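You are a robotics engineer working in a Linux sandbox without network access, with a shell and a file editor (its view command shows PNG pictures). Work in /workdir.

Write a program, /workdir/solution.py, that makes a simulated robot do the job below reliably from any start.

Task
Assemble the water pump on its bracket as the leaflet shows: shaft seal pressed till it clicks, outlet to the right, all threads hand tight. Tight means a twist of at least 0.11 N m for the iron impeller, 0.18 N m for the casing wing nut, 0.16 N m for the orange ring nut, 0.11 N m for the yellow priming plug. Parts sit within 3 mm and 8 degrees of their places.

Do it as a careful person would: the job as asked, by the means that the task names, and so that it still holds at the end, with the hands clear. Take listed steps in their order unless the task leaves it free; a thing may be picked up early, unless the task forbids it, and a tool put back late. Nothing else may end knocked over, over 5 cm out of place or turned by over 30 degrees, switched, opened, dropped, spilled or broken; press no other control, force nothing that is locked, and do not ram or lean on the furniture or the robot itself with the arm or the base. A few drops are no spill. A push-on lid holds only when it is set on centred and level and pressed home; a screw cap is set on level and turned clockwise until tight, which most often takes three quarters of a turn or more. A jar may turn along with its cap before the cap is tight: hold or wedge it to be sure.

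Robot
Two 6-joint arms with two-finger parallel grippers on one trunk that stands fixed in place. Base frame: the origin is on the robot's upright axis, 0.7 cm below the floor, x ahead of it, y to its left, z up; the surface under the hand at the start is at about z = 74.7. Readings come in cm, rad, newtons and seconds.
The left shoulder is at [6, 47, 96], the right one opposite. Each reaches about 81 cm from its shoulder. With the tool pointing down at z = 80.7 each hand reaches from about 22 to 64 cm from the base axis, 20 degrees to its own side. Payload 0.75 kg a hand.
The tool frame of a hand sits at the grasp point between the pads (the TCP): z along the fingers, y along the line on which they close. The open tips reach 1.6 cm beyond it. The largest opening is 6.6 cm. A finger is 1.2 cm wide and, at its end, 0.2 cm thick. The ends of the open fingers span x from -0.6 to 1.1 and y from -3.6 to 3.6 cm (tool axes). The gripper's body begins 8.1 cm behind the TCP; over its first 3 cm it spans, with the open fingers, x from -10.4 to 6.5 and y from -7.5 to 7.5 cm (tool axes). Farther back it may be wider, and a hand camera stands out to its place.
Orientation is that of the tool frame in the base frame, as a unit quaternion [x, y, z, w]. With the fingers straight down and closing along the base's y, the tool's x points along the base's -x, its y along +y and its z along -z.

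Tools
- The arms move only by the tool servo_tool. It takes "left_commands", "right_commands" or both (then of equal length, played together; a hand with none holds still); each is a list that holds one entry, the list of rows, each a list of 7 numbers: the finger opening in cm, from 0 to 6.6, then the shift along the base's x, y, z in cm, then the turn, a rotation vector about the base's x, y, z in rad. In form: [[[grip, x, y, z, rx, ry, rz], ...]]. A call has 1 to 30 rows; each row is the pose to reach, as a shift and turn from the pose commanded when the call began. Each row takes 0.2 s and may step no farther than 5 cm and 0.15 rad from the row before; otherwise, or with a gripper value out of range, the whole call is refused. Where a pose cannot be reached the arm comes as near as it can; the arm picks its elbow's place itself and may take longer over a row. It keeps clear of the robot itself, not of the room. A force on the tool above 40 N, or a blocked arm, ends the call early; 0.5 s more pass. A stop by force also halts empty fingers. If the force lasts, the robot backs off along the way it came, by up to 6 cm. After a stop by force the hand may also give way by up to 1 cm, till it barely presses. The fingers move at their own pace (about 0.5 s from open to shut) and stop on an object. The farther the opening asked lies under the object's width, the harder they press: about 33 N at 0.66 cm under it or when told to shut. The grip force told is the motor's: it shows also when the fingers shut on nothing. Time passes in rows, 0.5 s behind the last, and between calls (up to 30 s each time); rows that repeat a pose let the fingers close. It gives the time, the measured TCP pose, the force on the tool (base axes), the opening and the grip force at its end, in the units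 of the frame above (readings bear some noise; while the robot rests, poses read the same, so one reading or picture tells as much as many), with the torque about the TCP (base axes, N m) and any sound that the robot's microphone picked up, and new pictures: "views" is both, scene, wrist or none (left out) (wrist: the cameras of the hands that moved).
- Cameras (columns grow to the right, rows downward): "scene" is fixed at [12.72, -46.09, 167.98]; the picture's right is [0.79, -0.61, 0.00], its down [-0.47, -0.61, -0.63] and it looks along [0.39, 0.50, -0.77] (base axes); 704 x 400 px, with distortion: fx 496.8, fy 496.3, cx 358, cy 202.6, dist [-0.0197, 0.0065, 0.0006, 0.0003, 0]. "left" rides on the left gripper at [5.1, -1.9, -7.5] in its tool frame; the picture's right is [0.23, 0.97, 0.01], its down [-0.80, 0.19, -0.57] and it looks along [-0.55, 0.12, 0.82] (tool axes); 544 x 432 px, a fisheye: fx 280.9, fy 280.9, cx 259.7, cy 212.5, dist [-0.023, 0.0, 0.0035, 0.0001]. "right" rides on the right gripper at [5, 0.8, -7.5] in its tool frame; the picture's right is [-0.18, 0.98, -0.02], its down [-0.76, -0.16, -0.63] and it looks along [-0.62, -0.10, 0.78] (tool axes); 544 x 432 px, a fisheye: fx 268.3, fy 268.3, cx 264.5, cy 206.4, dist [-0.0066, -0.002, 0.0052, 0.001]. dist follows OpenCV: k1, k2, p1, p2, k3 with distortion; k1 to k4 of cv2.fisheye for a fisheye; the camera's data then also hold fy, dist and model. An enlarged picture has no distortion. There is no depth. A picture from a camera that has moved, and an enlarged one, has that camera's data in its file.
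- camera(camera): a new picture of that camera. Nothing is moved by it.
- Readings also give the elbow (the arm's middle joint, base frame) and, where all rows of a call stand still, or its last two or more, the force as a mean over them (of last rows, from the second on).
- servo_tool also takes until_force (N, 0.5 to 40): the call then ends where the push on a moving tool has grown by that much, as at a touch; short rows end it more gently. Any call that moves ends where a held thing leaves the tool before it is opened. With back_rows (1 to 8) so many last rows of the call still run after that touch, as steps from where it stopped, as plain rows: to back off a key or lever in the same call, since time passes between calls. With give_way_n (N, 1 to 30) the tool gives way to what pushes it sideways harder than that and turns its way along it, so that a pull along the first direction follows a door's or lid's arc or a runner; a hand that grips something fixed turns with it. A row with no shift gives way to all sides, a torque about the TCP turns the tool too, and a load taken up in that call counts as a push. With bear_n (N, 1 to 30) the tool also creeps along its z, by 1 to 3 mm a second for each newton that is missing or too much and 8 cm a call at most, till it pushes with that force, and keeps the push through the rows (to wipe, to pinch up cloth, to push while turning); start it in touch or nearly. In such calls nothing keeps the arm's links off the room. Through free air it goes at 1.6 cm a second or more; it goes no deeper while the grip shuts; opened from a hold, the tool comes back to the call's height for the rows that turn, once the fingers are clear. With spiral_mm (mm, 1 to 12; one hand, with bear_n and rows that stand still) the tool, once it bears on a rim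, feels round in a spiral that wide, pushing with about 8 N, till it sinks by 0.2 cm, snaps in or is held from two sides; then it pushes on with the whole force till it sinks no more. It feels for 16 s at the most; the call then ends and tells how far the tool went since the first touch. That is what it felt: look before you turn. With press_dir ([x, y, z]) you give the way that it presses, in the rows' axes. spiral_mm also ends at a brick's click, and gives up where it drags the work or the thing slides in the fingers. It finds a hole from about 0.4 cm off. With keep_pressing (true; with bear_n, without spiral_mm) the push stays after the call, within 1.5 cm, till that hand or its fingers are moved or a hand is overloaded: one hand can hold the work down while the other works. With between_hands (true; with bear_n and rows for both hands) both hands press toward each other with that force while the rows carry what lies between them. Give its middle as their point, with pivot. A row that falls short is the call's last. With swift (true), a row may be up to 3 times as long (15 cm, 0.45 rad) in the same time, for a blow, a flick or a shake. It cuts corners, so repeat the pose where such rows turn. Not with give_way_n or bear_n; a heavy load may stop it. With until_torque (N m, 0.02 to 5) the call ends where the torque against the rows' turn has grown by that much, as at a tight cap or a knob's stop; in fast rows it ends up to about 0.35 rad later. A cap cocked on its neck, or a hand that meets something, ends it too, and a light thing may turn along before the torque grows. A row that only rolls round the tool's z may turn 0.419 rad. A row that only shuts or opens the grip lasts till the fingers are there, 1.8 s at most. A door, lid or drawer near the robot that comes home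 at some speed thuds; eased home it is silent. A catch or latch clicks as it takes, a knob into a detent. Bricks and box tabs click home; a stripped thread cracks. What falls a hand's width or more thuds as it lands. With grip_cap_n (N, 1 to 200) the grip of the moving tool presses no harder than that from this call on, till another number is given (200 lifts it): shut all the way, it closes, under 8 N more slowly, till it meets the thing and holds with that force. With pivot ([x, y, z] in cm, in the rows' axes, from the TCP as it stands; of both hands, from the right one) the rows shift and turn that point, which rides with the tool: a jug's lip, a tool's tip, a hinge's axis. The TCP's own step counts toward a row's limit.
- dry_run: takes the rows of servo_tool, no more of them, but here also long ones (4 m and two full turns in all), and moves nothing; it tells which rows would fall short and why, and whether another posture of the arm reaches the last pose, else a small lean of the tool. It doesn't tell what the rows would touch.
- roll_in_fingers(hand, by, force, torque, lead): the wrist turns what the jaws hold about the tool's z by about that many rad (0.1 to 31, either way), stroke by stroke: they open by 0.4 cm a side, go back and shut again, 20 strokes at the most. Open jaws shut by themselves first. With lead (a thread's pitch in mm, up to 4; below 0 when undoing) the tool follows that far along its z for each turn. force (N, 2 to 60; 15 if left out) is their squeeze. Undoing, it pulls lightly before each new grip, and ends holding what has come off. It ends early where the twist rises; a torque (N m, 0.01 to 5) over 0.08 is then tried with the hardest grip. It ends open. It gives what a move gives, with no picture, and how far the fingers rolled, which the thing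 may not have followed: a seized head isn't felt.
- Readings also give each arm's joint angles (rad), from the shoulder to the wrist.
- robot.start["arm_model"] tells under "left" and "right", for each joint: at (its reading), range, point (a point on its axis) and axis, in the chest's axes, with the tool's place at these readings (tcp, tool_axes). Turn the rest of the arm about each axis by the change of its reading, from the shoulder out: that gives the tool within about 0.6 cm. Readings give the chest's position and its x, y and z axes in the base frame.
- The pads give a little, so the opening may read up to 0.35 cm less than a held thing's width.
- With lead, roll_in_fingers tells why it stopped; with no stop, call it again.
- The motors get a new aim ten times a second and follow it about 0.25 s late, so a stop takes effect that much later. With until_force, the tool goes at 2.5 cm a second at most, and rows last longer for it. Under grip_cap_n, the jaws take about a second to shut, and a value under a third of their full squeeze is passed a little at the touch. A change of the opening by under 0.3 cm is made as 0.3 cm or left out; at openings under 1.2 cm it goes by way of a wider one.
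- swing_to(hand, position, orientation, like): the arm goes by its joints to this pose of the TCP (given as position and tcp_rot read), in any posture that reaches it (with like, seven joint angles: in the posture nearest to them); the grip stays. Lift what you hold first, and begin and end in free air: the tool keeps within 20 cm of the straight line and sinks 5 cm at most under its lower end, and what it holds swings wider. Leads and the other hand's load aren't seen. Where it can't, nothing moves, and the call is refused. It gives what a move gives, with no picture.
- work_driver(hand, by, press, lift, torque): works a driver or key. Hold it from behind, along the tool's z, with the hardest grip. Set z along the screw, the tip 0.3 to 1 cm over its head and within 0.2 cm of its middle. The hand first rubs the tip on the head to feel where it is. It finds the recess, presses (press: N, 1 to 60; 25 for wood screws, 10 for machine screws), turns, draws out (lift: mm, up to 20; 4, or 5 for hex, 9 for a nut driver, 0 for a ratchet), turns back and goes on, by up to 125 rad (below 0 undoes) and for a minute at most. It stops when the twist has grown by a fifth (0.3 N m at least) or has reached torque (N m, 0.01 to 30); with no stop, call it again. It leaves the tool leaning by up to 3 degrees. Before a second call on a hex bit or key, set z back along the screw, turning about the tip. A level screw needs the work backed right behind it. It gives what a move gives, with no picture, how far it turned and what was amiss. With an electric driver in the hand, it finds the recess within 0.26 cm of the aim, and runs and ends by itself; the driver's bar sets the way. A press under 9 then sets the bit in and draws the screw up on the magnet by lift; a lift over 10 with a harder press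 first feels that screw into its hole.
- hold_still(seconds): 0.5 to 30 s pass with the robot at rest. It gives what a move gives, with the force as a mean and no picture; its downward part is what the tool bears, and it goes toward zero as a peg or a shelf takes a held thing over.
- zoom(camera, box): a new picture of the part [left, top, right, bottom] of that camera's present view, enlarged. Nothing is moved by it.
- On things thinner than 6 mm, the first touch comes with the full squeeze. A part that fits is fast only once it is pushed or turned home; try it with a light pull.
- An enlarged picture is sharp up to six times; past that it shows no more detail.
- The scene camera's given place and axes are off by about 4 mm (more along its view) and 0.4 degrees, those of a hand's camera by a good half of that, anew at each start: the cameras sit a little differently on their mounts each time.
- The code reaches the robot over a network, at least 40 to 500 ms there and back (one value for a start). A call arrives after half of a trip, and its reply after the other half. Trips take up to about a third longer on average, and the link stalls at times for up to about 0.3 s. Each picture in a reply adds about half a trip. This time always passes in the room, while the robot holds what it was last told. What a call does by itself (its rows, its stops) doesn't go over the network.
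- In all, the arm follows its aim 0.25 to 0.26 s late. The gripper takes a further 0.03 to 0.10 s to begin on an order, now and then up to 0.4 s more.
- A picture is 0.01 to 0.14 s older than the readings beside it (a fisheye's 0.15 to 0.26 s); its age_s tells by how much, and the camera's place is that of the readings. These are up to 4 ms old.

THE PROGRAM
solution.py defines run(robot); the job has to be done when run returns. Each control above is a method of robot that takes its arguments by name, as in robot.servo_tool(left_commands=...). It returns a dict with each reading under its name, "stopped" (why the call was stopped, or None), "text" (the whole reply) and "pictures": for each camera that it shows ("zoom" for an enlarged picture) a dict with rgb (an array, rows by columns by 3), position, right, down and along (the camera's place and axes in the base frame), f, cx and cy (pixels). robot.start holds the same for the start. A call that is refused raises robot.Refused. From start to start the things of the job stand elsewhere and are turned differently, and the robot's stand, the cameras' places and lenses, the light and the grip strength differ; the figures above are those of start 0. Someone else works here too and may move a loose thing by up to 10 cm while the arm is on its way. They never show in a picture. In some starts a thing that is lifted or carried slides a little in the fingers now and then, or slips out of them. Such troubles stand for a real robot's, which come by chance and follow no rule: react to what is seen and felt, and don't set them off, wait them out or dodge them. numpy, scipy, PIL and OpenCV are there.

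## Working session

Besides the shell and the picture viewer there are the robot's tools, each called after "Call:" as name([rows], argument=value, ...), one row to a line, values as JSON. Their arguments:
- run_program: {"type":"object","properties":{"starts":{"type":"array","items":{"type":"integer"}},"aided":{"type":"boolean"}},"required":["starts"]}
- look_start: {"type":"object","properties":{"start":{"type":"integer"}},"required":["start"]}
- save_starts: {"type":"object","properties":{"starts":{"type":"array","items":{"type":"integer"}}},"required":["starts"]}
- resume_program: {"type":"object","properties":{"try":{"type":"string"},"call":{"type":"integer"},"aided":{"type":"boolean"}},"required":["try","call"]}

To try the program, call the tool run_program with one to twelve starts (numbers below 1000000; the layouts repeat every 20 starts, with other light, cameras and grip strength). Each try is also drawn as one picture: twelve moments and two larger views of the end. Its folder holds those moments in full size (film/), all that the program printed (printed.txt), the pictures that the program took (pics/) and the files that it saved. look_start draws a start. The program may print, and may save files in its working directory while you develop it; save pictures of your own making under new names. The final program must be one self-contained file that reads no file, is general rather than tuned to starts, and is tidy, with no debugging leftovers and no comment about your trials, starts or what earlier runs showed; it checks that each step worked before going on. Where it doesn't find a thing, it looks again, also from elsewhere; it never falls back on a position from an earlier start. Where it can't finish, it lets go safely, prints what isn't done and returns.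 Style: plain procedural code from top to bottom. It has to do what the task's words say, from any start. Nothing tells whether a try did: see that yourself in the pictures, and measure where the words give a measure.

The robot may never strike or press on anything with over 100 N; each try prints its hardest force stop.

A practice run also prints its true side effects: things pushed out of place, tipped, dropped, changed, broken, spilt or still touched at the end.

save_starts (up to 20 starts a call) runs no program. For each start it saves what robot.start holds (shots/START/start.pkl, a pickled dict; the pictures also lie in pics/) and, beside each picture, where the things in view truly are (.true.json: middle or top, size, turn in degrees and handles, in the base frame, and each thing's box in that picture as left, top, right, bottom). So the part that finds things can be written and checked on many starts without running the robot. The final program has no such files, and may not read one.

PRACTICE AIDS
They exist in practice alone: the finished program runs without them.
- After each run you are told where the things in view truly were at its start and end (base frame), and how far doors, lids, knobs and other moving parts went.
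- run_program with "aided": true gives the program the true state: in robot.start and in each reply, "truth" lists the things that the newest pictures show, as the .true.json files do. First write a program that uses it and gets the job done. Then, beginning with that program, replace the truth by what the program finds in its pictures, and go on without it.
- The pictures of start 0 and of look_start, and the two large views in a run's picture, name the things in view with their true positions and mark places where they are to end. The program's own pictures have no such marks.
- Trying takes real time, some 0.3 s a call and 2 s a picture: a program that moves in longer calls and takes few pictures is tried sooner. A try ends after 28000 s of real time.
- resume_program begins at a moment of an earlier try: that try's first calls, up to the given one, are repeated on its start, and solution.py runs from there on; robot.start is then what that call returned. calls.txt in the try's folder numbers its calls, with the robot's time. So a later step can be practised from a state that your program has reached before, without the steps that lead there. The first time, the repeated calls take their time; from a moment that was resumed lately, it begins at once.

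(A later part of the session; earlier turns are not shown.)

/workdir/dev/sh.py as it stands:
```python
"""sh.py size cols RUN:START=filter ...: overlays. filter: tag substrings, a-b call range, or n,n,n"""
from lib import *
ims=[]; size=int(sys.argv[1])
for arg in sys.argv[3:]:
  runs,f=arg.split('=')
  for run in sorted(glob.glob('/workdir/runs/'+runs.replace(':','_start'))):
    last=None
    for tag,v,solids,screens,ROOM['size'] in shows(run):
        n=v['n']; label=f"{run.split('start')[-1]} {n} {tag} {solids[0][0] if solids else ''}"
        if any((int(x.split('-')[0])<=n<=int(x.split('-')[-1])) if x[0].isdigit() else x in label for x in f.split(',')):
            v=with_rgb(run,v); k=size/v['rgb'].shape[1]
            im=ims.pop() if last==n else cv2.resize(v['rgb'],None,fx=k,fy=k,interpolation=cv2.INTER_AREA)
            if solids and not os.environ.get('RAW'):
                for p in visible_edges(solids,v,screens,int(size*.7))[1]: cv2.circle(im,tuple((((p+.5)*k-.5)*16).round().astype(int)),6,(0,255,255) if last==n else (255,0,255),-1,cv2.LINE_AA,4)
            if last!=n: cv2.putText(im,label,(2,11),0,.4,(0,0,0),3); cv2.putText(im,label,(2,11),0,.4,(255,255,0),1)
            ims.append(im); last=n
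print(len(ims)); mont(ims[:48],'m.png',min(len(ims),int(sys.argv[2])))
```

Call:
run_program(starts=[321,323,326,328,330,331,333,335,457,339], aided=true)

```text
start 321: the program ran to its end; ended at 4325 s after 2128 calls; force stops 1, the hardest at 40 N; side effects: none; picture: runs/040_start321/film.png
truly, at the start (base frame, cm): brass shim middle [49.8, -7.7, 74.9], turned -104.0 degrees; cream diffuser middle [63.1, 4.4, 76.3], turned 68.0 degrees; red neck ring middle [37.5, 43.7, 74.1]; large casing gasket middle [57.9, -12.2, 75.7], turned -92.0 degrees; blue pump casing middle [40.6, 30.1, 77.2], turned -32.0 degrees; check valve middle [70.8, -23.0, 74.9], turned 115.0 degrees; grey hose tail middle [61.9, 46.5, 76.0], turned -78.0 degrees; green plug washer middle [44.4, -13.3, 74.9], turned -91.0 degrees; shaft seal middle [37.4, -25.1, 74.4], turned 33.0 degrees; iron impeller middle [33.3, 15.8, 75.1], turned 90.0 degrees; casing wing nut middle [31.6, 3.4, 74.6], turned -93.0 degrees; casing wing nut middle [53.9, 1.0, 75.1], turned -48.0 degrees; casing wing nut middle [54.4, -27.1, 74.6], turned -163.0 degrees; orange ring nut middle [64.9, 27.5, 74.9], turned 127.0 degrees; yellow priming plug middle [34.4, -17.1, 74.9], turned -62.0 degrees; yellow tee spanner middle [46.2, -31.2, 79.2], turned -6.0 degrees
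truly, at the end (base frame, cm): brass shim middle [50.4, 8.1, 78.3], turned -32.0 degrees; cream diffuser middle [50.4, 8.1, 79.6], turned 31.0 degrees; red neck ring middle [50.4, 8.1, 80.6]; large casing gasket middle [50.4, 8.1, 77.2], turned -113.0 degrees; blue pump casing middle [50.2, 6.8, 80.7], turned -96.0 degrees; check valve middle [50.4, 8.1, 84.5], turned 156.0 degrees; grey hose tail middle [50.4, 8.1, 86.6], turned -114.0 degrees; green plug washer middle [49.6, 1.7, 81.8], turned -148.0 degrees; iron impeller middle [50.4, 8.1, 79.7], turned -42.0 degrees; casing wing nut middle [55.0, 4.7, 82.4], turned 72.0 degrees; casing wing nut middle [45.1, 5.8, 82.4], turned 24.0 degrees; casing wing nut middle [51.0, 13.9, 82.4], turned 9.0 degrees; orange ring nut middle [50.4, 8.1, 84.1], turned -66.0 degrees; yellow priming plug middle [49.7, 1.8, 82.3], turned 67.0 degrees; dowel sleeve middle [32.0, -44.5, 74.6], turned -64.0 degrees; dowel sleeve middle [38.3, -51.5, 74.6], turned -81.0 degrees
Setback at 713 s: the fingers have missed the shim
The pump is assembled.
real 7767 cpu 206 pics 319 mem 571

start 323: the program ran to its end; ended at 5243 s after 2610 calls; force stops 0; side effects: none; picture: runs/040_start323/film.png
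truly, at the start (base frame, cm): brass shim middle [50.2, -34.7, 76.4], turned -83.0 degrees; cream diffuser middle [32.6, -11.2, 77.0], turned 100.0 degrees; red neck ring middle [49.2, 22.3, 74.9]; large casing gasket middle [59.1, -38.6, 76.5], turned -98.0 degrees; blue pump casing middle [61.3, -8.3, 77.9], turned -173.0 degrees; check valve middle [66.8, -52.6, 75.7], turned -120.0 degrees; grey hose tail middle [43.2, 3.7, 76.8], turned 143.0 degrees; green plug washer middle [43.5, -38.8, 75.7], turned -85.0 degrees; shaft seal middle [47.9, -52.1, 75.2], turned -72.0 degrees; iron impeller middle [40.5, 24.0, 75.9], turned 146.0 degrees; casing wing nut middle [40.7, -43.8, 76.3], turned -129.0 degrees; casing wing nut middle [37.2, -27.6, 75.3], turned -55.0 degrees; casing wing nut middle [47.0, -45.9, 76.3], turned -112.0 degrees; orange ring nut middle [56.6, 10.5, 75.6], turned -104.0 degrees; yellow priming plug middle [41.9, -55.3, 75.7], turned -121.0 degrees; yellow tee spanner middle [50.0, -58.6, 80.2], turned -2.0 degrees
truly, at the end (base frame, cm): large casing gasket middle [51.5, -19.0, 77.9], turned -56.0 degrees; blue pump casing middle [51.5, -20.3, 81.3], turned -92.0 degrees; check valve middle [51.5, -19.1, 85.0], turned -92.0 degrees; grey hose tail middle [51.5, -19.0, 87.0], turned 110.0 degrees; green plug washer middle [51.2, -25.2, 82.4], turned -72.0 degrees; casing wing nut middle [56.3, -22.1, 83.0], turned 89.0 degrees; casing wing nut middle [51.7, -13.5, 83.0], turned -81.0 degrees; casing wing nut middle [46.5, -21.7, 83.0], turned -93.0 degrees; orange ring nut middle [51.5, -19.0, 84.6], turned 12.0 degrees; yellow priming plug middle [51.3, -25.2, 82.9], turned 52.0 degrees; rubber grommet middle [44.2, 39.3, 76.5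], turned -126.0 degrees; yellow tee spanner middle [50.0, -58.6, 80.2], turned -2.0 degrees; rubber grommet middle [47.3, 47.5, 76.6], turned -92.0 degrees; rubber intake sleeve middle [40.4, -60.8, 76.0], turned -84.0 degrees; dowel sleeve middle [36.0, -67.1, 75.4], turned -59.0 degrees; rubber grommet middle [52.2, 46.8, 76.5], turned -36.0 degrees
Setback at 1093 s: the neck ring is not seen in its place
Setback at 1436 s: the neck ring is not to be seen
Setback at 1794 s: the neck ring is not to be seen
Setback at 2148 s: the neck ring is not to be seen
Setback at 2505 s: the neck ring is not to be seen
Setback at 2863 s: the neck ring is not to be seen
The pump is assembled.
real 8401 cpu 706 pics 564 mem 547

start 326: the program ran to its end; ended at 4090 s after 2600 calls; force stops 0; side effects: none; picture: runs/040_start326/film.png
truly, at the start (base frame, cm): brass shim middle [43.6, -25.9, 74.1], turned -117.0 degrees; cream diffuser middle [28.1, -22.1, 75.6], turned -128.0 degrees; red neck ring middle [52.9, 39.4, 73.3]; large casing gasket middle [58.1, -26.9, 75.0], turned -95.0 degrees; blue pump casing middle [61.9, 9.1, 76.4], turned -90.0 degrees; check valve middle [40.5, -13.3, 74.2], turned 159.0 degrees; grey hose tail middle [60.4, 23.3, 75.3], turned -160.0 degrees; green plug washer middle [47.8, -29.4, 74.5], turned -88.0 degrees; shaft seal middle [63.7, -49.2, 73.6], turned 136.0 degrees; iron impeller middle [66.9, 30.5, 74.4], turned 26.0 degrees; casing wing nut middle [48.2, 9.2, 73.8], turned 54.0 degrees; casing wing nut middle [53.0, -12.7, 74.4], turned 13.0 degrees; casing wing nut middle [36.9, -36.8, 73.8], turned 95.0 degrees; orange ring nut middle [28.9, -0.2, 74.1], turned -87.0 degrees; yellow priming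 plug middle [34.4, -30.7, 74.2], turned 132.0 degrees; yellow tee spanner middle [47.0, -46.0, 78.2], turned -4.0 degrees
truly, at the end (base frame, cm): large casing gasket middle [49.8, -6.6, 76.5], turned -67.0 degrees; blue pump casing middle [49.7, -7.8, 80.0], turned -94.0 degrees; grey hose tail middle [49.8, -6.6, 86.0], turned -131.0 degrees; green plug washer middle [49.2, -12.9, 81.1], turned 108.0 degrees; casing wing nut middle [50.2, -0.7, 81.8], turned -42.0 degrees; casing wing nut middle [44.6, -9.1, 81.8], turned 4.0 degrees; casing wing nut middle [54.7, -9.8, 81.8], turned 25.0 degrees; orange ring nut middle [49.8, -6.6, 83.5], turned 16.0 degrees; yellow priming plug middle [49.3, -13.0, 81.7], turned 50.0 degrees; yellow tee spanner middle [47.0, -46.0, 78.2], turned -4.0 degrees; rubber intake sleeve middle [38.5, -50.0, 74.4], turned -119.0 degrees; dowel sleeve middle [34.3, -57.8, 73.9], turned -65.0 degrees; rubber grommet middle [44.8, 56.9, 74.8], turned -58.0 degrees; dowel sleeve middle [38.6, -61.2, 73.9], turned -142.0 degrees; finned cylinder head middle [47.5, -54.6, 74.4], turned -103.0 degrees; rubber grommet middle [51.8, 55.5, 74.8], turned -70.0 degrees
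Setback at 448 s: the shim does not come up
Setback at 998 s: the neck ring does not sit in its place
Setback at 1041 s: the neck ring is not seen in the fingers
Setback at 1382 s: the neck ring is not seen in the fingers
Setback at 1698 s: the neck ring is not seen in the fingers
Setback at 3832 s: the ring nut is not where it was
The pump is assembled.
real 6339 cpu 447 pics 448 mem 619

start 328: the program ran to its end; ended at 3764 s after 2193 calls; force stops 0; side effects: none; picture: runs/040_start328/film.png
truly, at the start (base frame, cm): brass shim middle [43.8, -16.5, 75.4], turned -111.0 degrees; cream diffuser middle [50.5, 16.1, 76.9], turned 54.0 degrees; red neck ring middle [66.6, 30.6, 74.6]; large casing gasket middle [60.1, -20.3, 76.3], turned -97.0 degrees; blue pump casing middle [65.3, 14.5, 77.7], turned -95.0 degrees; check valve middle [43.0, -22.3, 76.4], turned 57.0 degrees; grey hose tail middle [56.1, 39.9, 76.6], turned 9.0 degrees; green plug washer middle [49.4, -19.4, 76.2], turned -104.0 degrees; shaft seal middle [72.7, -25.8, 74.9], turned -62.0 degrees; iron impeller middle [38.9, 27.7, 75.6], turned 34.0 degrees; casing wing nut middle [61.3, -6.3, 75.1], turned 179.0 degrees; casing wing nut middle [40.6, -0.5, 75.1], turned 9.0 degrees; casing wing nut middle [29.4, -3.6, 75.1], turned 46.0 degrees; orange ring nut middle [33.1, 15.8, 75.4], turned 145.0 degrees; yellow priming plug middle [41.1, -9.7, 75.4], turned -27.0 degrees; yellow tee spanner middle [48.1, -39.8, 79.7], turned -6.0 degrees
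truly, at the end (base frame, cm): brass shim middle [52.4, -0.5, 78.9], turned -158.0 degrees; cream diffuser middle [52.4, -0.5, 80.2], turned 127.0 degrees; red neck ring middle [52.5, -0.5, 81.2]; large casing gasket middle [52.4, -0.5, 77.8], turned -119.0 degrees; blue pump casing middle [52.2, -1.8, 81.3], turned -96.0 degrees; check valve middle [52.3, -0.6, 85.2], turned 128.0 degrees; grey hose tail middle [52.3, -0.5, 87.2], turned -91.0 degrees; green plug washer middle [51.6, -6.9, 82.4], turned -103.0 degrees; iron impeller middle [52.4, -0.6, 80.3], turned 42.0 degrees; casing wing nut middle [47.1, -2.9, 83.1], turned 43.0 degrees; casing wing nut middle [53.0, 5.2, 83.0], turned 120.0 degrees; casing wing nut middle [57.1, -4.0, 83.1], turned 138.0 degrees; orange ring nut middle [52.4, -0.6, 84.7], turned -112.0 degrees; yellow priming plug middle [51.6, -6.9, 83.0], turned 98.0 degrees; rubber intake sleeve middle [33.5, -44.5, 75.6], turned -40.0 degrees; dowel sleeve middle [37.2, -48.0, 75.2], turned -88.0 degrees
The pump is assembled.
real 5508 cpu 171 pics 317 mem 592

start 330: the program ran to its end; ended at 836 s after 470 calls; force stops 0; side effects: none; picture: runs/040_start330/film.png
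truly, at the start (base frame, cm): brass shim middle [47.3, -22.2, 74.6], turned -110.0 degrees; cream diffuser middle [36.8, 6.5, 76.0], turned 136.0 degrees; red neck ring middle [34.6, 40.6, 73.8]; large casing gasket middle [59.3, -25.5, 75.4], turned -95.0 degrees; blue pump casing middle [57.3, 9.4, 76.8], turned -118.0 degrees; check valve middle [59.9, -43.8, 74.6], turned -44.0 degrees; grey hose tail middle [56.1, 42.0, 75.7], turned 59.0 degrees; green plug washer middle [46.2, -26.4, 74.6], turned -107.0 degrees; shaft seal middle [75.1, -38.0, 74.1], turned -33.0 degrees; iron impeller middle [31.4, 21.4, 74.8], turned 78.0 degrees; casing wing nut middle [64.8, -12.8, 74.3], turned -68.0 degrees; casing wing nut middle [41.0, -14.4, 74.3], turned -125.0 degrees; casing wing nut middle [36.2, -14.6, 74.3], turned 65.0 degrees; orange ring nut middle [49.9, 34.0, 74.6], turned -35.0 degrees; yellow priming plug middle [55.8, -14.4, 74.6], turned 3.0 degrees
truly, at the end (base frame, cm): brass shim middle [47.3, -22.2, 74.6], turned -110.0 degrees; cream diffuser middle [36.8, 6.5, 76.0], turned 136.0 degrees; red neck ring middle [34.6, 40.6, 73.8]; large casing gasket middle [59.3, -25.5, 75.4], turned -95.0 degrees; blue pump casing middle [57.3, 9.4, 76.8], turned -118.0 degrees; check valve middle [59.9, -43.8, 74.6], turned -44.0 degrees; grey hose tail middle [56.1, 42.0, 75.7], turned 59.0 degrees; green plug washer middle [46.2, -26.4, 74.6], turned -107.0 degrees; shaft seal middle [75.1, -38.0, 74.1], turned -33.0 degrees; iron impeller middle [31.4, 21.4, 74.8], turned 78.0 degrees; casing wing nut middle [64.8, -12.8, 74.3], turned -68.0 degrees; casing wing nut middle [41.0, -14.4, 74.3], turned -125.0 degrees; casing wing nut middle [36.2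, -14.6, 74.3], turned 65.0 degrees; orange ring nut middle [49.9, 34.0, 74.6], turned -35.0 degrees; yellow priming plug middle [55.8, -14.4, 74.6], turned 3.0 degrees; rubber intake sleeve middle [35.9, -53.1, 74.9], turned -122.0 degrees
Setback at 363 s: the seal is not where it was
Setback at 414 s: the seal is not where it was
Setback at 477 s: the seal is not where it was
Setback at 540 s: the seal is not where it was
Setback at 596 s: the seal is not where it was
Setback at 660 s: the seal is not where it was
Setback at 718 s: the seal is not where it was
Setback at 779 s: the seal is not where it was
Not mounted: seal, shim, impeller, gasket, diffuser, neck ring, casing, wing nut 1, wing nut 2, wing nut 3, washer, plug, valve, hose tail, ring nut
real 929 cpu 140 pics 148 mem 321

start 331: the program ran to its end; ended at 3325 s after 2075 calls; force stops 1, the hardest at 40 N; side effects: none; picture: runs/040_start331/film.png
truly, at the start (base frame, cm): brass shim middle [47.6, -8.9, 76.4], turned -95.0 degrees; cream diffuser middle [30.1, 5.3, 77.1], turned 118.0 degrees; red neck ring middle [47.7, 52.4, 74.9]; large casing gasket middle [56.4, -11.7, 76.5], turned -90.0 degrees; blue pump casing middle [57.1, 24.0, 78.0], turned -121.0 degrees; check valve middle [70.2, 40.3, 75.7], turned 137.0 degrees; grey hose tail middle [32.2, 29.7, 76.8], turned 177.0 degrees; green plug washer middle [41.9, -9.6, 75.7], turned -96.0 degrees; shaft seal middle [57.5, -22.0, 76.1], turned 106.0 degrees; iron impeller middle [54.0, 2.9, 76.9], turned -71.0 degrees; casing wing nut middle [39.8, 24.5, 75.4], turned -51.0 degrees; casing wing nut middle [43.5, -17.4, 76.3], turned -1.0 degrees; casing wing nut middle [29.9, -20.2, 75.4], turned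 124.0 degrees; orange ring nut middle [29.7, 39.7, 75.7], turned -125.0 degrees; yellow priming plug middle [54.7, 10.4, 76.3], turned -179.0 degrees; yellow tee spanner middle [48.7, -31.9, 79.8], turned 1.0 degrees
truly, at the end (base frame, cm): brass shim middle [48.1, 7.7, 79.2], turned -44.0 degrees; large casing gasket middle [48.0, 7.7, 78.1], turned -119.0 degrees; blue pump casing middle [48.0, 6.3, 81.7], turned -89.0 degrees; check valve middle [48.0, 7.6, 85.6], turned 93.0 degrees; grey hose tail middle [48.0, 7.6, 87.7], turned -108.0 degrees; green plug washer middle [48.2, 1.1, 82.8], turned -51.0 degrees; shaft seal middle [48.1, 7.6, 78.5], turned 136.0 degrees; iron impeller middle [48.1, 7.6, 80.7], turned 64.0 degrees; casing wing nut middle [48.0, 13.5, 83.4], turned 97.0 degrees; casing wing nut middle [43.0, 4.6, 83.4], turned 144.0 degrees; casing wing nut middle [53.2, 4.7, 83.4], turned -74.0 degrees; orange ring nut middle [48.0, 7.6, 85.1], turned -55.0 degrees; yellow priming plug middle [48.1, 1.1, 83.3], turned 140.0 degrees; dowel sleeve middle [33.8, -46.5, 75.3], turned -61.0 degrees; dowel sleeve middle [35.5, -53.7, 75.3], turned -46.0 degrees; rubber intake sleeve middle [34.8, -34.4, 75.8], turned -130.0 degrees
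Setback at 606 s: the impeller does not come up
The pump is assembled.
real 5822 cpu 237 pics 312 mem 550

start 333: the program ran to its end; ended at 3428 s after 2267 calls; force stops 0; side effects: none; picture: runs/040_start333/film.png
truly, at the start (base frame, cm): brass shim middle [48.3, -25.8, 74.3], turned -87.0 degrees; cream diffuser middle [42.6, 19.3, 75.7], turned -59.0 degrees; red neck ring middle [50.0, 1.4, 73.5]; large casing gasket middle [62.4, -30.1, 75.1], turned -90.0 degrees; blue pump casing middle [66.6, 3.0, 76.6], turned -109.0 degrees; check valve middle [40.7, -45.9, 74.3], turned -66.0 degrees; grey hose tail middle [49.4, 26.2, 75.4], turned -143.0 degrees; green plug washer middle [47.9, -30.1, 74.3], turned -104.0 degrees; shaft seal middle [70.3, -45.4, 73.8], turned 125.0 degrees; iron impeller middle [40.8, 5.5, 74.5], turned 19.0 degrees; casing wing nut middle [47.1, -37.4, 74.9], turned 25.0 degrees; casing wing nut middle [31.9, -20.8, 74.0], turned -28.0 degrees; casing wing nut middle [39.5, -28.5, 74.0], turned -133.0 degrees; orange ring nut middle [75.6, 30.8, 74.3], turned -170.0 degrees; yellow priming plug middle [42.7, -19.4, 74.3], turned -158.0 degrees
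truly, at the end (base frame, cm): cream diffuser middle [55.4, -10.0, 79.0], turned 161.0 degrees; red neck ring middle [55.4, -10.0, 80.1]; large casing gasket middle [55.4, -10.0, 76.6], turned -48.0 degrees; blue pump casing middle [55.2, -11.4, 80.2], turned -95.0 degrees; check valve middle [55.4, -10.1, 84.0], turned 49.0 degrees; grey hose tail middle [55.3, -10.1, 86.1], turned 122.0 degrees; green plug washer middle [54.7, -16.4, 81.3], turned -90.0 degrees; iron impeller middle [55.4, -10.1, 79.2], turned -179.0 degrees; casing wing nut middle [60.1, -13.4, 81.9], turned -151.0 degrees; casing wing nut middle [55.9, -4.3, 81.9], turned 105.0 degrees; casing wing nut middle [50.1, -12.5, 81.9], turned 24.0 degrees; orange ring nut middle [55.3, -10.1, 83.6], turned -93.0 degrees; yellow priming plug middle [54.7, -16.5, 81.8], turned -65.0 degrees; rubber intake sleeve middle [38.5, -55.2, 74.5], turned -77.0 degrees; yellow tee spanner middle [51.6, -49.4, 78.7], turned -6.0 degrees; dowel sleeve middle [34.8, -60.0, 74.0], turned -144.0 degrees
Setback at 826 s: the diffuser is not where it was
Setback at 982 s: the neck ring is not seen in its place
The pump is assembled.
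real 5972 cpu 188 pics 345 mem 550

start 335: the program ran to its end; ended at 3504 s after 2224 calls; force stops 1, the hardest at 42 N; side effects: none; picture: runs/040_start335/film.png
truly, at the start (base frame, cm): brass shim middle [52.0, -13.6, 76.4], turned -104.0 degrees; cream diffuser middle [42.4, 19.1, 77.0], turned -127.0 degrees; red neck ring middle [53.9, 48.4, 74.9]; large casing gasket middle [62.0, -15.9, 76.5], turned -100.0 degrees; blue pump casing middle [62.4, 22.1, 77.9], turned -6.0 degrees; check valve middle [48.0, -3.3, 76.0], turned 28.0 degrees; grey hose tail middle [75.3, 34.4, 76.8], turned 178.0 degrees; green plug washer middle [45.5, -17.1, 75.7], turned -95.0 degrees; shaft seal middle [55.9, -29.2, 75.2], turned -84.0 degrees; iron impeller middle [49.2, 31.6, 75.9], turned -58.0 degrees; casing wing nut middle [29.7, -10.9, 75.4], turned -80.0 degrees; casing wing nut middle [34.6, -10.7, 75.4], turned 25.0 degrees; casing wing nut middle [30.8, -17.7, 75.4], turned -171.0 degrees; orange ring nut middle [37.5, 3.3, 75.6], turned -61.0 degrees; yellow priming plug middle [47.6, -12.8, 76.6], turned 90.0 degrees; yellow tee spanner middle [50.5, -35.0, 80.3], turned -6.0 degrees
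truly, at the end (base frame, cm): brass shim middle [54.4, 4.3, 79.0], turned 175.0 degrees; cream diffuser middle [54.5, 4.3, 80.2], turned -26.0 degrees; red neck ring middle [54.3, 4.4, 81.2]; large casing gasket middle [54.4, 4.3, 77.9], turned -30.0 degrees; blue pump casing middle [54.3, 3.1, 81.3], turned -96.0 degrees; check valve middle [54.5, 4.3, 85.0], turned 51.0 degrees; grey hose tail middle [54.5, 4.3, 87.0], turned -173.0 degrees; green plug washer middle [53.8, -1.8, 82.4], turned -84.0 degrees; iron impeller middle [54.5, 4.3, 80.4], turned 137.0 degrees; casing wing nut middle [49.3, 2.0, 83.0], turned 79.0 degrees; casing wing nut middle [59.0, 1.0, 83.0], turned -112.0 degrees; casing wing nut middle [55.0, 9.9, 83.0], turned -8.0 degrees; orange ring nut middle [54.5, 4.3, 84.6], turned 87.0 degrees; yellow priming plug middle [53.8, -1.8, 82.9], turned 134.0 degrees; dowel sleeve middle [38.1, -42.9, 75.5], turned -106.0 degrees; rubber intake sleeve middle [39.4, -38.1, 75.9], turned -49.0 degrees
Setback at 470 s: the shim does not sit in its place
Setback at 2731 s: the fingers have missed the washer
The pump is assembled.
real 6139 cpu 175 pics 317 mem 638

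start 457: the program ran to its end; ended at 3428 s after 2175 calls; force stops 1, the hardest at 40 N; side effects: none; picture: runs/040_start457/film.png
truly, at the start (base frame, cm): brass shim middle [46.1, -17.5, 75.6], turned -93.0 degrees; cream diffuser middle [32.9, 5.2, 77.0], turned 131.0 degrees; red neck ring middle [43.0, 42.8, 74.9]; large casing gasket middle [59.4, -23.1, 76.5], turned -96.0 degrees; blue pump casing middle [61.7, 20.6, 77.9], turned 21.0 degrees; check valve middle [60.9, -40.7, 75.7], turned -3.0 degrees; grey hose tail middle [73.1, 31.3, 76.7], turned -5.0 degrees; green plug washer middle [43.6, -21.7, 75.6], turned -95.0 degrees; shaft seal middle [71.9, -40.2, 75.2], turned -166.0 degrees; iron impeller middle [58.3, 36.9, 75.9], turned 167.0 degrees; casing wing nut middle [65.0, -8.5, 75.3], turned -16.0 degrees; casing wing nut middle [36.8, -4.5, 75.3], turned 128.0 degrees; casing wing nut middle [41.1, -7.1, 75.3], turned 70.0 degrees; orange ring nut middle [47.5, 22.1, 75.6], turned 177.0 degrees; yellow priming plug middle [63.0, 0.7, 75.7], turned -115.0 degrees; yellow tee spanner middle [48.0, -42.0, 79.9], turned -6.0 degrees
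truly, at the end (base frame, cm): brass shim middle [52.4, -2.7, 79.0], turned -36.0 degrees; cream diffuser middle [52.4, -2.7, 80.2], turned 124.0 degrees; red neck ring middle [52.4, -2.6, 81.2]; large casing gasket middle [52.4, -2.7, 77.9], turned -132.0 degrees; blue pump casing middle [52.2, -4.0, 81.3], turned -97.0 degrees; check valve middle [52.4, -2.8, 85.0], turned 94.0 degrees; grey hose tail middle [52.4, -2.8, 87.0], turned -28.0 degrees; green plug washer middle [51.7, -8.9, 82.4], turned -57.0 degrees; shaft seal middle [52.4, -2.7, 78.3], turned -128.0 degrees; iron impeller middle [52.4, -2.7, 80.4], turned 41.0 degrees; casing wing nut middle [57.0, -6.1, 83.0], turned -82.0 degrees; casing wing nut middle [53.1, 2.9, 83.0], turned -14.0 degrees; casing wing nut middle [47.3, -5.0, 83.0], turned -106.0 degrees; orange ring nut middle [52.4, -2.7, 84.6], turned 85.0 degrees; yellow priming plug middle [51.7, -8.9, 82.9], turned 164.0 degrees; yellow tee spanner middle [48.0, -42.0, 79.9], turned -6.0 degrees
The pump is assembled.
real 6164 cpu 200 pics 324 mem 540

start 339: the program ran to its end; ended at 3597 s after 1982 calls; force stops 0; side effects: none; picture: runs/040_start339/film.png
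truly, at the start (base frame, cm): brass shim middle [40.3, -27.0, 74.3], turned -111.0 degrees; cream diffuser middle [59.8, -15.5, 75.8], turned 176.0 degrees; red neck ring middle [41.8, 27.8, 73.6]; large casing gasket middle [54.4, -31.2, 75.2], turned -94.0 degrees; blue pump casing middle [59.1, 5.4, 76.7], turned -112.0 degrees; check valve middle [33.8, -46.7, 74.4], turned 91.0 degrees; grey hose tail middle [49.4, 27.5, 75.5], turned -20.0 degrees; green plug washer middle [39.6, -33.6, 74.4], turned -90.0 degrees; shaft seal middle [75.1, -41.1, 73.9], turned 50.0 degrees; iron impeller middle [63.5, 19.3, 74.6], turned 129.0 degrees; casing wing nut middle [45.0, -19.8, 73.8], turned 163.0 degrees; casing wing nut middle [24.4, -20.4, 74.1], turned -161.0 degrees; casing wing nut middle [40.6, -11.5, 74.3], turned -167.0 degrees; orange ring nut middle [37.7, 7.0, 74.3], turned -155.0 degrees; yellow priming plug middle [55.4, -46.4, 74.4], turned 171.0 degrees; yellow tee spanner middle [43.8, -50.2, 78.7], turned -7.0 degrees
truly, at the end (base frame, cm): large casing gasket middle [48.8, -11.0, 76.7], turned -133.0 degrees; blue pump casing middle [48.6, -12.3, 80.2], turned -97.0 degrees; check valve middle [48.7, -11.1, 84.0], turned -140.0 degrees; grey hose tail middle [48.7, -11.1, 86.1], turned 20.0 degrees; green plug washer middle [47.9, -17.3, 81.3], turned -76.0 degrees; casing wing nut middle [43.4, -13.3, 82.0], turned 8.0 degrees; casing wing nut middle [49.5, -5.3, 82.0], turned 59.0 degrees; casing wing nut middle [53.4, -14.6, 82.0], turned -173.0 degrees; orange ring nut middle [48.7, -11.1, 83.6], turned -116.0 degrees; yellow priming plug middle [47.9, -17.4, 81.9], turned 85.0 degrees; yellow tee spanner middle [43.8, -50.2, 78.7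], turned -7.0 degrees; rubber intake sleeve middle [29.1, -58.0, 74.6], turned -127.0 degrees; dowel sleeve middle [29.4, -63.3, 74.1], turned -85.0 degrees; rubber grommet middle [48.0, 57.1, 75.0], turned -118.0 degrees; rubber grommet middle [51.5, 47.5, 75.0], turned -68.0 degrees; rubber grommet middle [53.3, 52.4, 75.0], turned -89.0 degrees
Setback at 2329 s: the wing nut is not seen in the fingers
The pump is assembled.
real 5652 cpu 257 pics 295 mem 552
```

```bash
cd /workdir/dev && ./lg 040:330 . 0-300 150 | head -60; ./lg 040:323 'neck|SETBACK' 0-2000 150 | head -50; python3 sh.py 300 6 '040:330=seal'
```

```text
== 040_start330
144 left reg [.04 .04 -.07 -.4 .14 .19] [.12 -.12]
144 right reg [-.13 .07 .06 .4 -.14 -.19] [.12 -.12]
148 inspect casing [57.69 10.22 .17] tilt .25 .15
151 inspect diffuser [36.73 6.33 .24] tilt .45 .16
155 inspect gasket [59.11 -25.73 1.8 ] tilt .55 .11
159 inspect impeller [31.46 21.22 .06] tilt .17 .13
162 inspect ring nut [49.97 33.81 .3 ] tilt .33 .19
165 inspect neck ring [34.68 40.49 .05] tilt .15 .04
168 inspect hose tail [56.18 41.85 .28] tilt .09 .14
172 inspect valve [59.52 -44.1 -.02] tilt .15 .11
175 inspect washer [45.92 -26.77 1.16] tilt .26 .12
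178 inspect seal [35.41 -53.1 .95] tilt 9.61 -.03
181 inspect plug [57.03 -14.48 .98] tilt 90.08 .16
184 inspect shim [47.15 -22.39 .96] tilt .17 .11
187 inspect wing nut 1 [40.8 -14.59 .12] tilt .36 .17
190 inspect wing nut 2 [36.05 -14.73 .15] tilt .39 .18
193 inspect wing nut 3 [64.63 -13.23 .11] tilt 1.06 .16
193 STATE seal mount
193 plan seal .00 ('right', True, ([17., 23.]), (2.4)) 2.22
193 tilted [0 .04 0 ] [.78 .79]
195 sight seal [.73 -7.72 -.82 1.86 -4.88 2.39] -.31
195 tilted [0 .04 0 ] [.78 .79]
195 SETBACK the seal is not where it was 
200 inspect seal [35.8 -53.42 1.02] tilt 6.80 -.28
203 inspect seal [35.8 -52.59 .49] tilt 17.69 -.09
203 STATE seal find_again
224 inspect seal [35.87 -53.23 .99] tilt 9.21 -.05
224 STATE seal mount
224 plan seal .00 ('right', True, ([8., 17.]), (2.4)) 2.43
224 tilted [0 -.16 0 ] [.78 .79]
226 sight seal [.06 -5.75 0 3.67 -.27 -.96] -.34
226 tilted [0 -.16 0 ] [.78 .79]
226 SETBACK the seal is not where it was 
231 inspect seal [35.76 -53.57 .99] tilt 2.09 -.27
234 inspect seal [36.48 -52.01 -.33] tilt 27.44 -.32
234 STATE seal find_again
255 inspect seal [35.82 -53.29 .96] tilt 6.25 -.06
255 STATE seal mount
255 plan seal .00 ('right', True, ([17., 23.]), (2.4)) 2.70
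255 tilted [0 0 0] [.77 .77]
257 sight seal [-3.69 -2.36 -.28 .02 -1.36 .15] -.13
257 tilted [.05 -.04 0 ] [.76 .75]
264 sight seal [-6.49 -2.17 -.7 1.57 -2.5 -2.18] -.24
264 tilted [.05 -.04 0 ] [.76 .75]
264 SETBACK the seal is not where it was 
269 inspect seal [35.5 -52.97 1.03] tilt 6.96 -.29
273 inspect seal [34.94 -53.79 .36] tilt 18.79 -.11
273 STATE seal find_again
294 inspect seal [35.42 -53.27 .93] tilt 6.85 -.05
294 STATE seal mount
294 plan seal .00 ('right', True, ([18., 11.]), (2.4)) 2.65
294 tilted [0 0 0] [.75 .75]
296 sight seal [-4.37 2. .44 -4.39 -4.88 .38] -.36
296 tilted [0 0 0] [.75 .75]
296 SETBACK the seal is not where it was 
== 040_start323
163 inspect neck ring [49.25 22.8 .08] tilt .30 .05
566 STATE neck ring mount
566 plan neck ring .00 ('left', False, ([., 0]), (.6)) 4.86
569 sight neck ring [-.45 -.42 0 .42 -.29 -.27] .02
573 sight neck ring [-.1 -.18 0 .02 .07 -.17] -.02
596 inspect neck ring [30.61 3.13 .03] tilt .43 .02
596 STATE neck ring mount
596 plan neck ring .00 ('right', True, ([., 0]), (.6)) .99
599 sight neck ring [-.46 -.11 0 .63 .32 -1.18] .03
604 sight neck ring [-.12 -.1 0 .3 -.13 .22] .00
631 sight neck ring [-2.32 8.61 0 3.93 3.26 -2.98] -.51
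631 SETBACK the neck ring is not seen in its place 
636 inspect neck ring [51.71 -18.91 6.18] tilt 8.22 -.57
639 inspect neck ring [51.88 -18.57 5.9 ] tilt 14.24 -.59
639 STATE neck ring find_again
792 SETBACK the neck ring is not to be seen 
794 STATE neck ring find_again
948 SETBACK the neck ring is not to be seen 
950 STATE neck ring find_again
1104 SETBACK the neck ring is not to be seen 
1106 STATE neck ring find_again
1260 SETBACK the neck ring is not to be seen 
1262 STATE neck ring find_again
1416 SETBACK the neck ring is not to be seen 
1418 STATE neck ring find_again
1560 inspect neck ring [59.72 -35.39 1.86] tilt .58 .06
1560 STATE neck ring mount
1560 plan neck ring .00 ('right', True, ([1., 0]), (.6)) .98
1562 sight neck ring [-.16 -.73 .01 1.1 -.46 1.46] .02
1569 sight neck ring [-.07 .08 0 -.39 .22 -1.61] -.01
1599 SEATED neck ring [-1.5 -3.1 0 1. -1.4 -.9] ([51.6, -19.2, 81.2], None, None)
36
```

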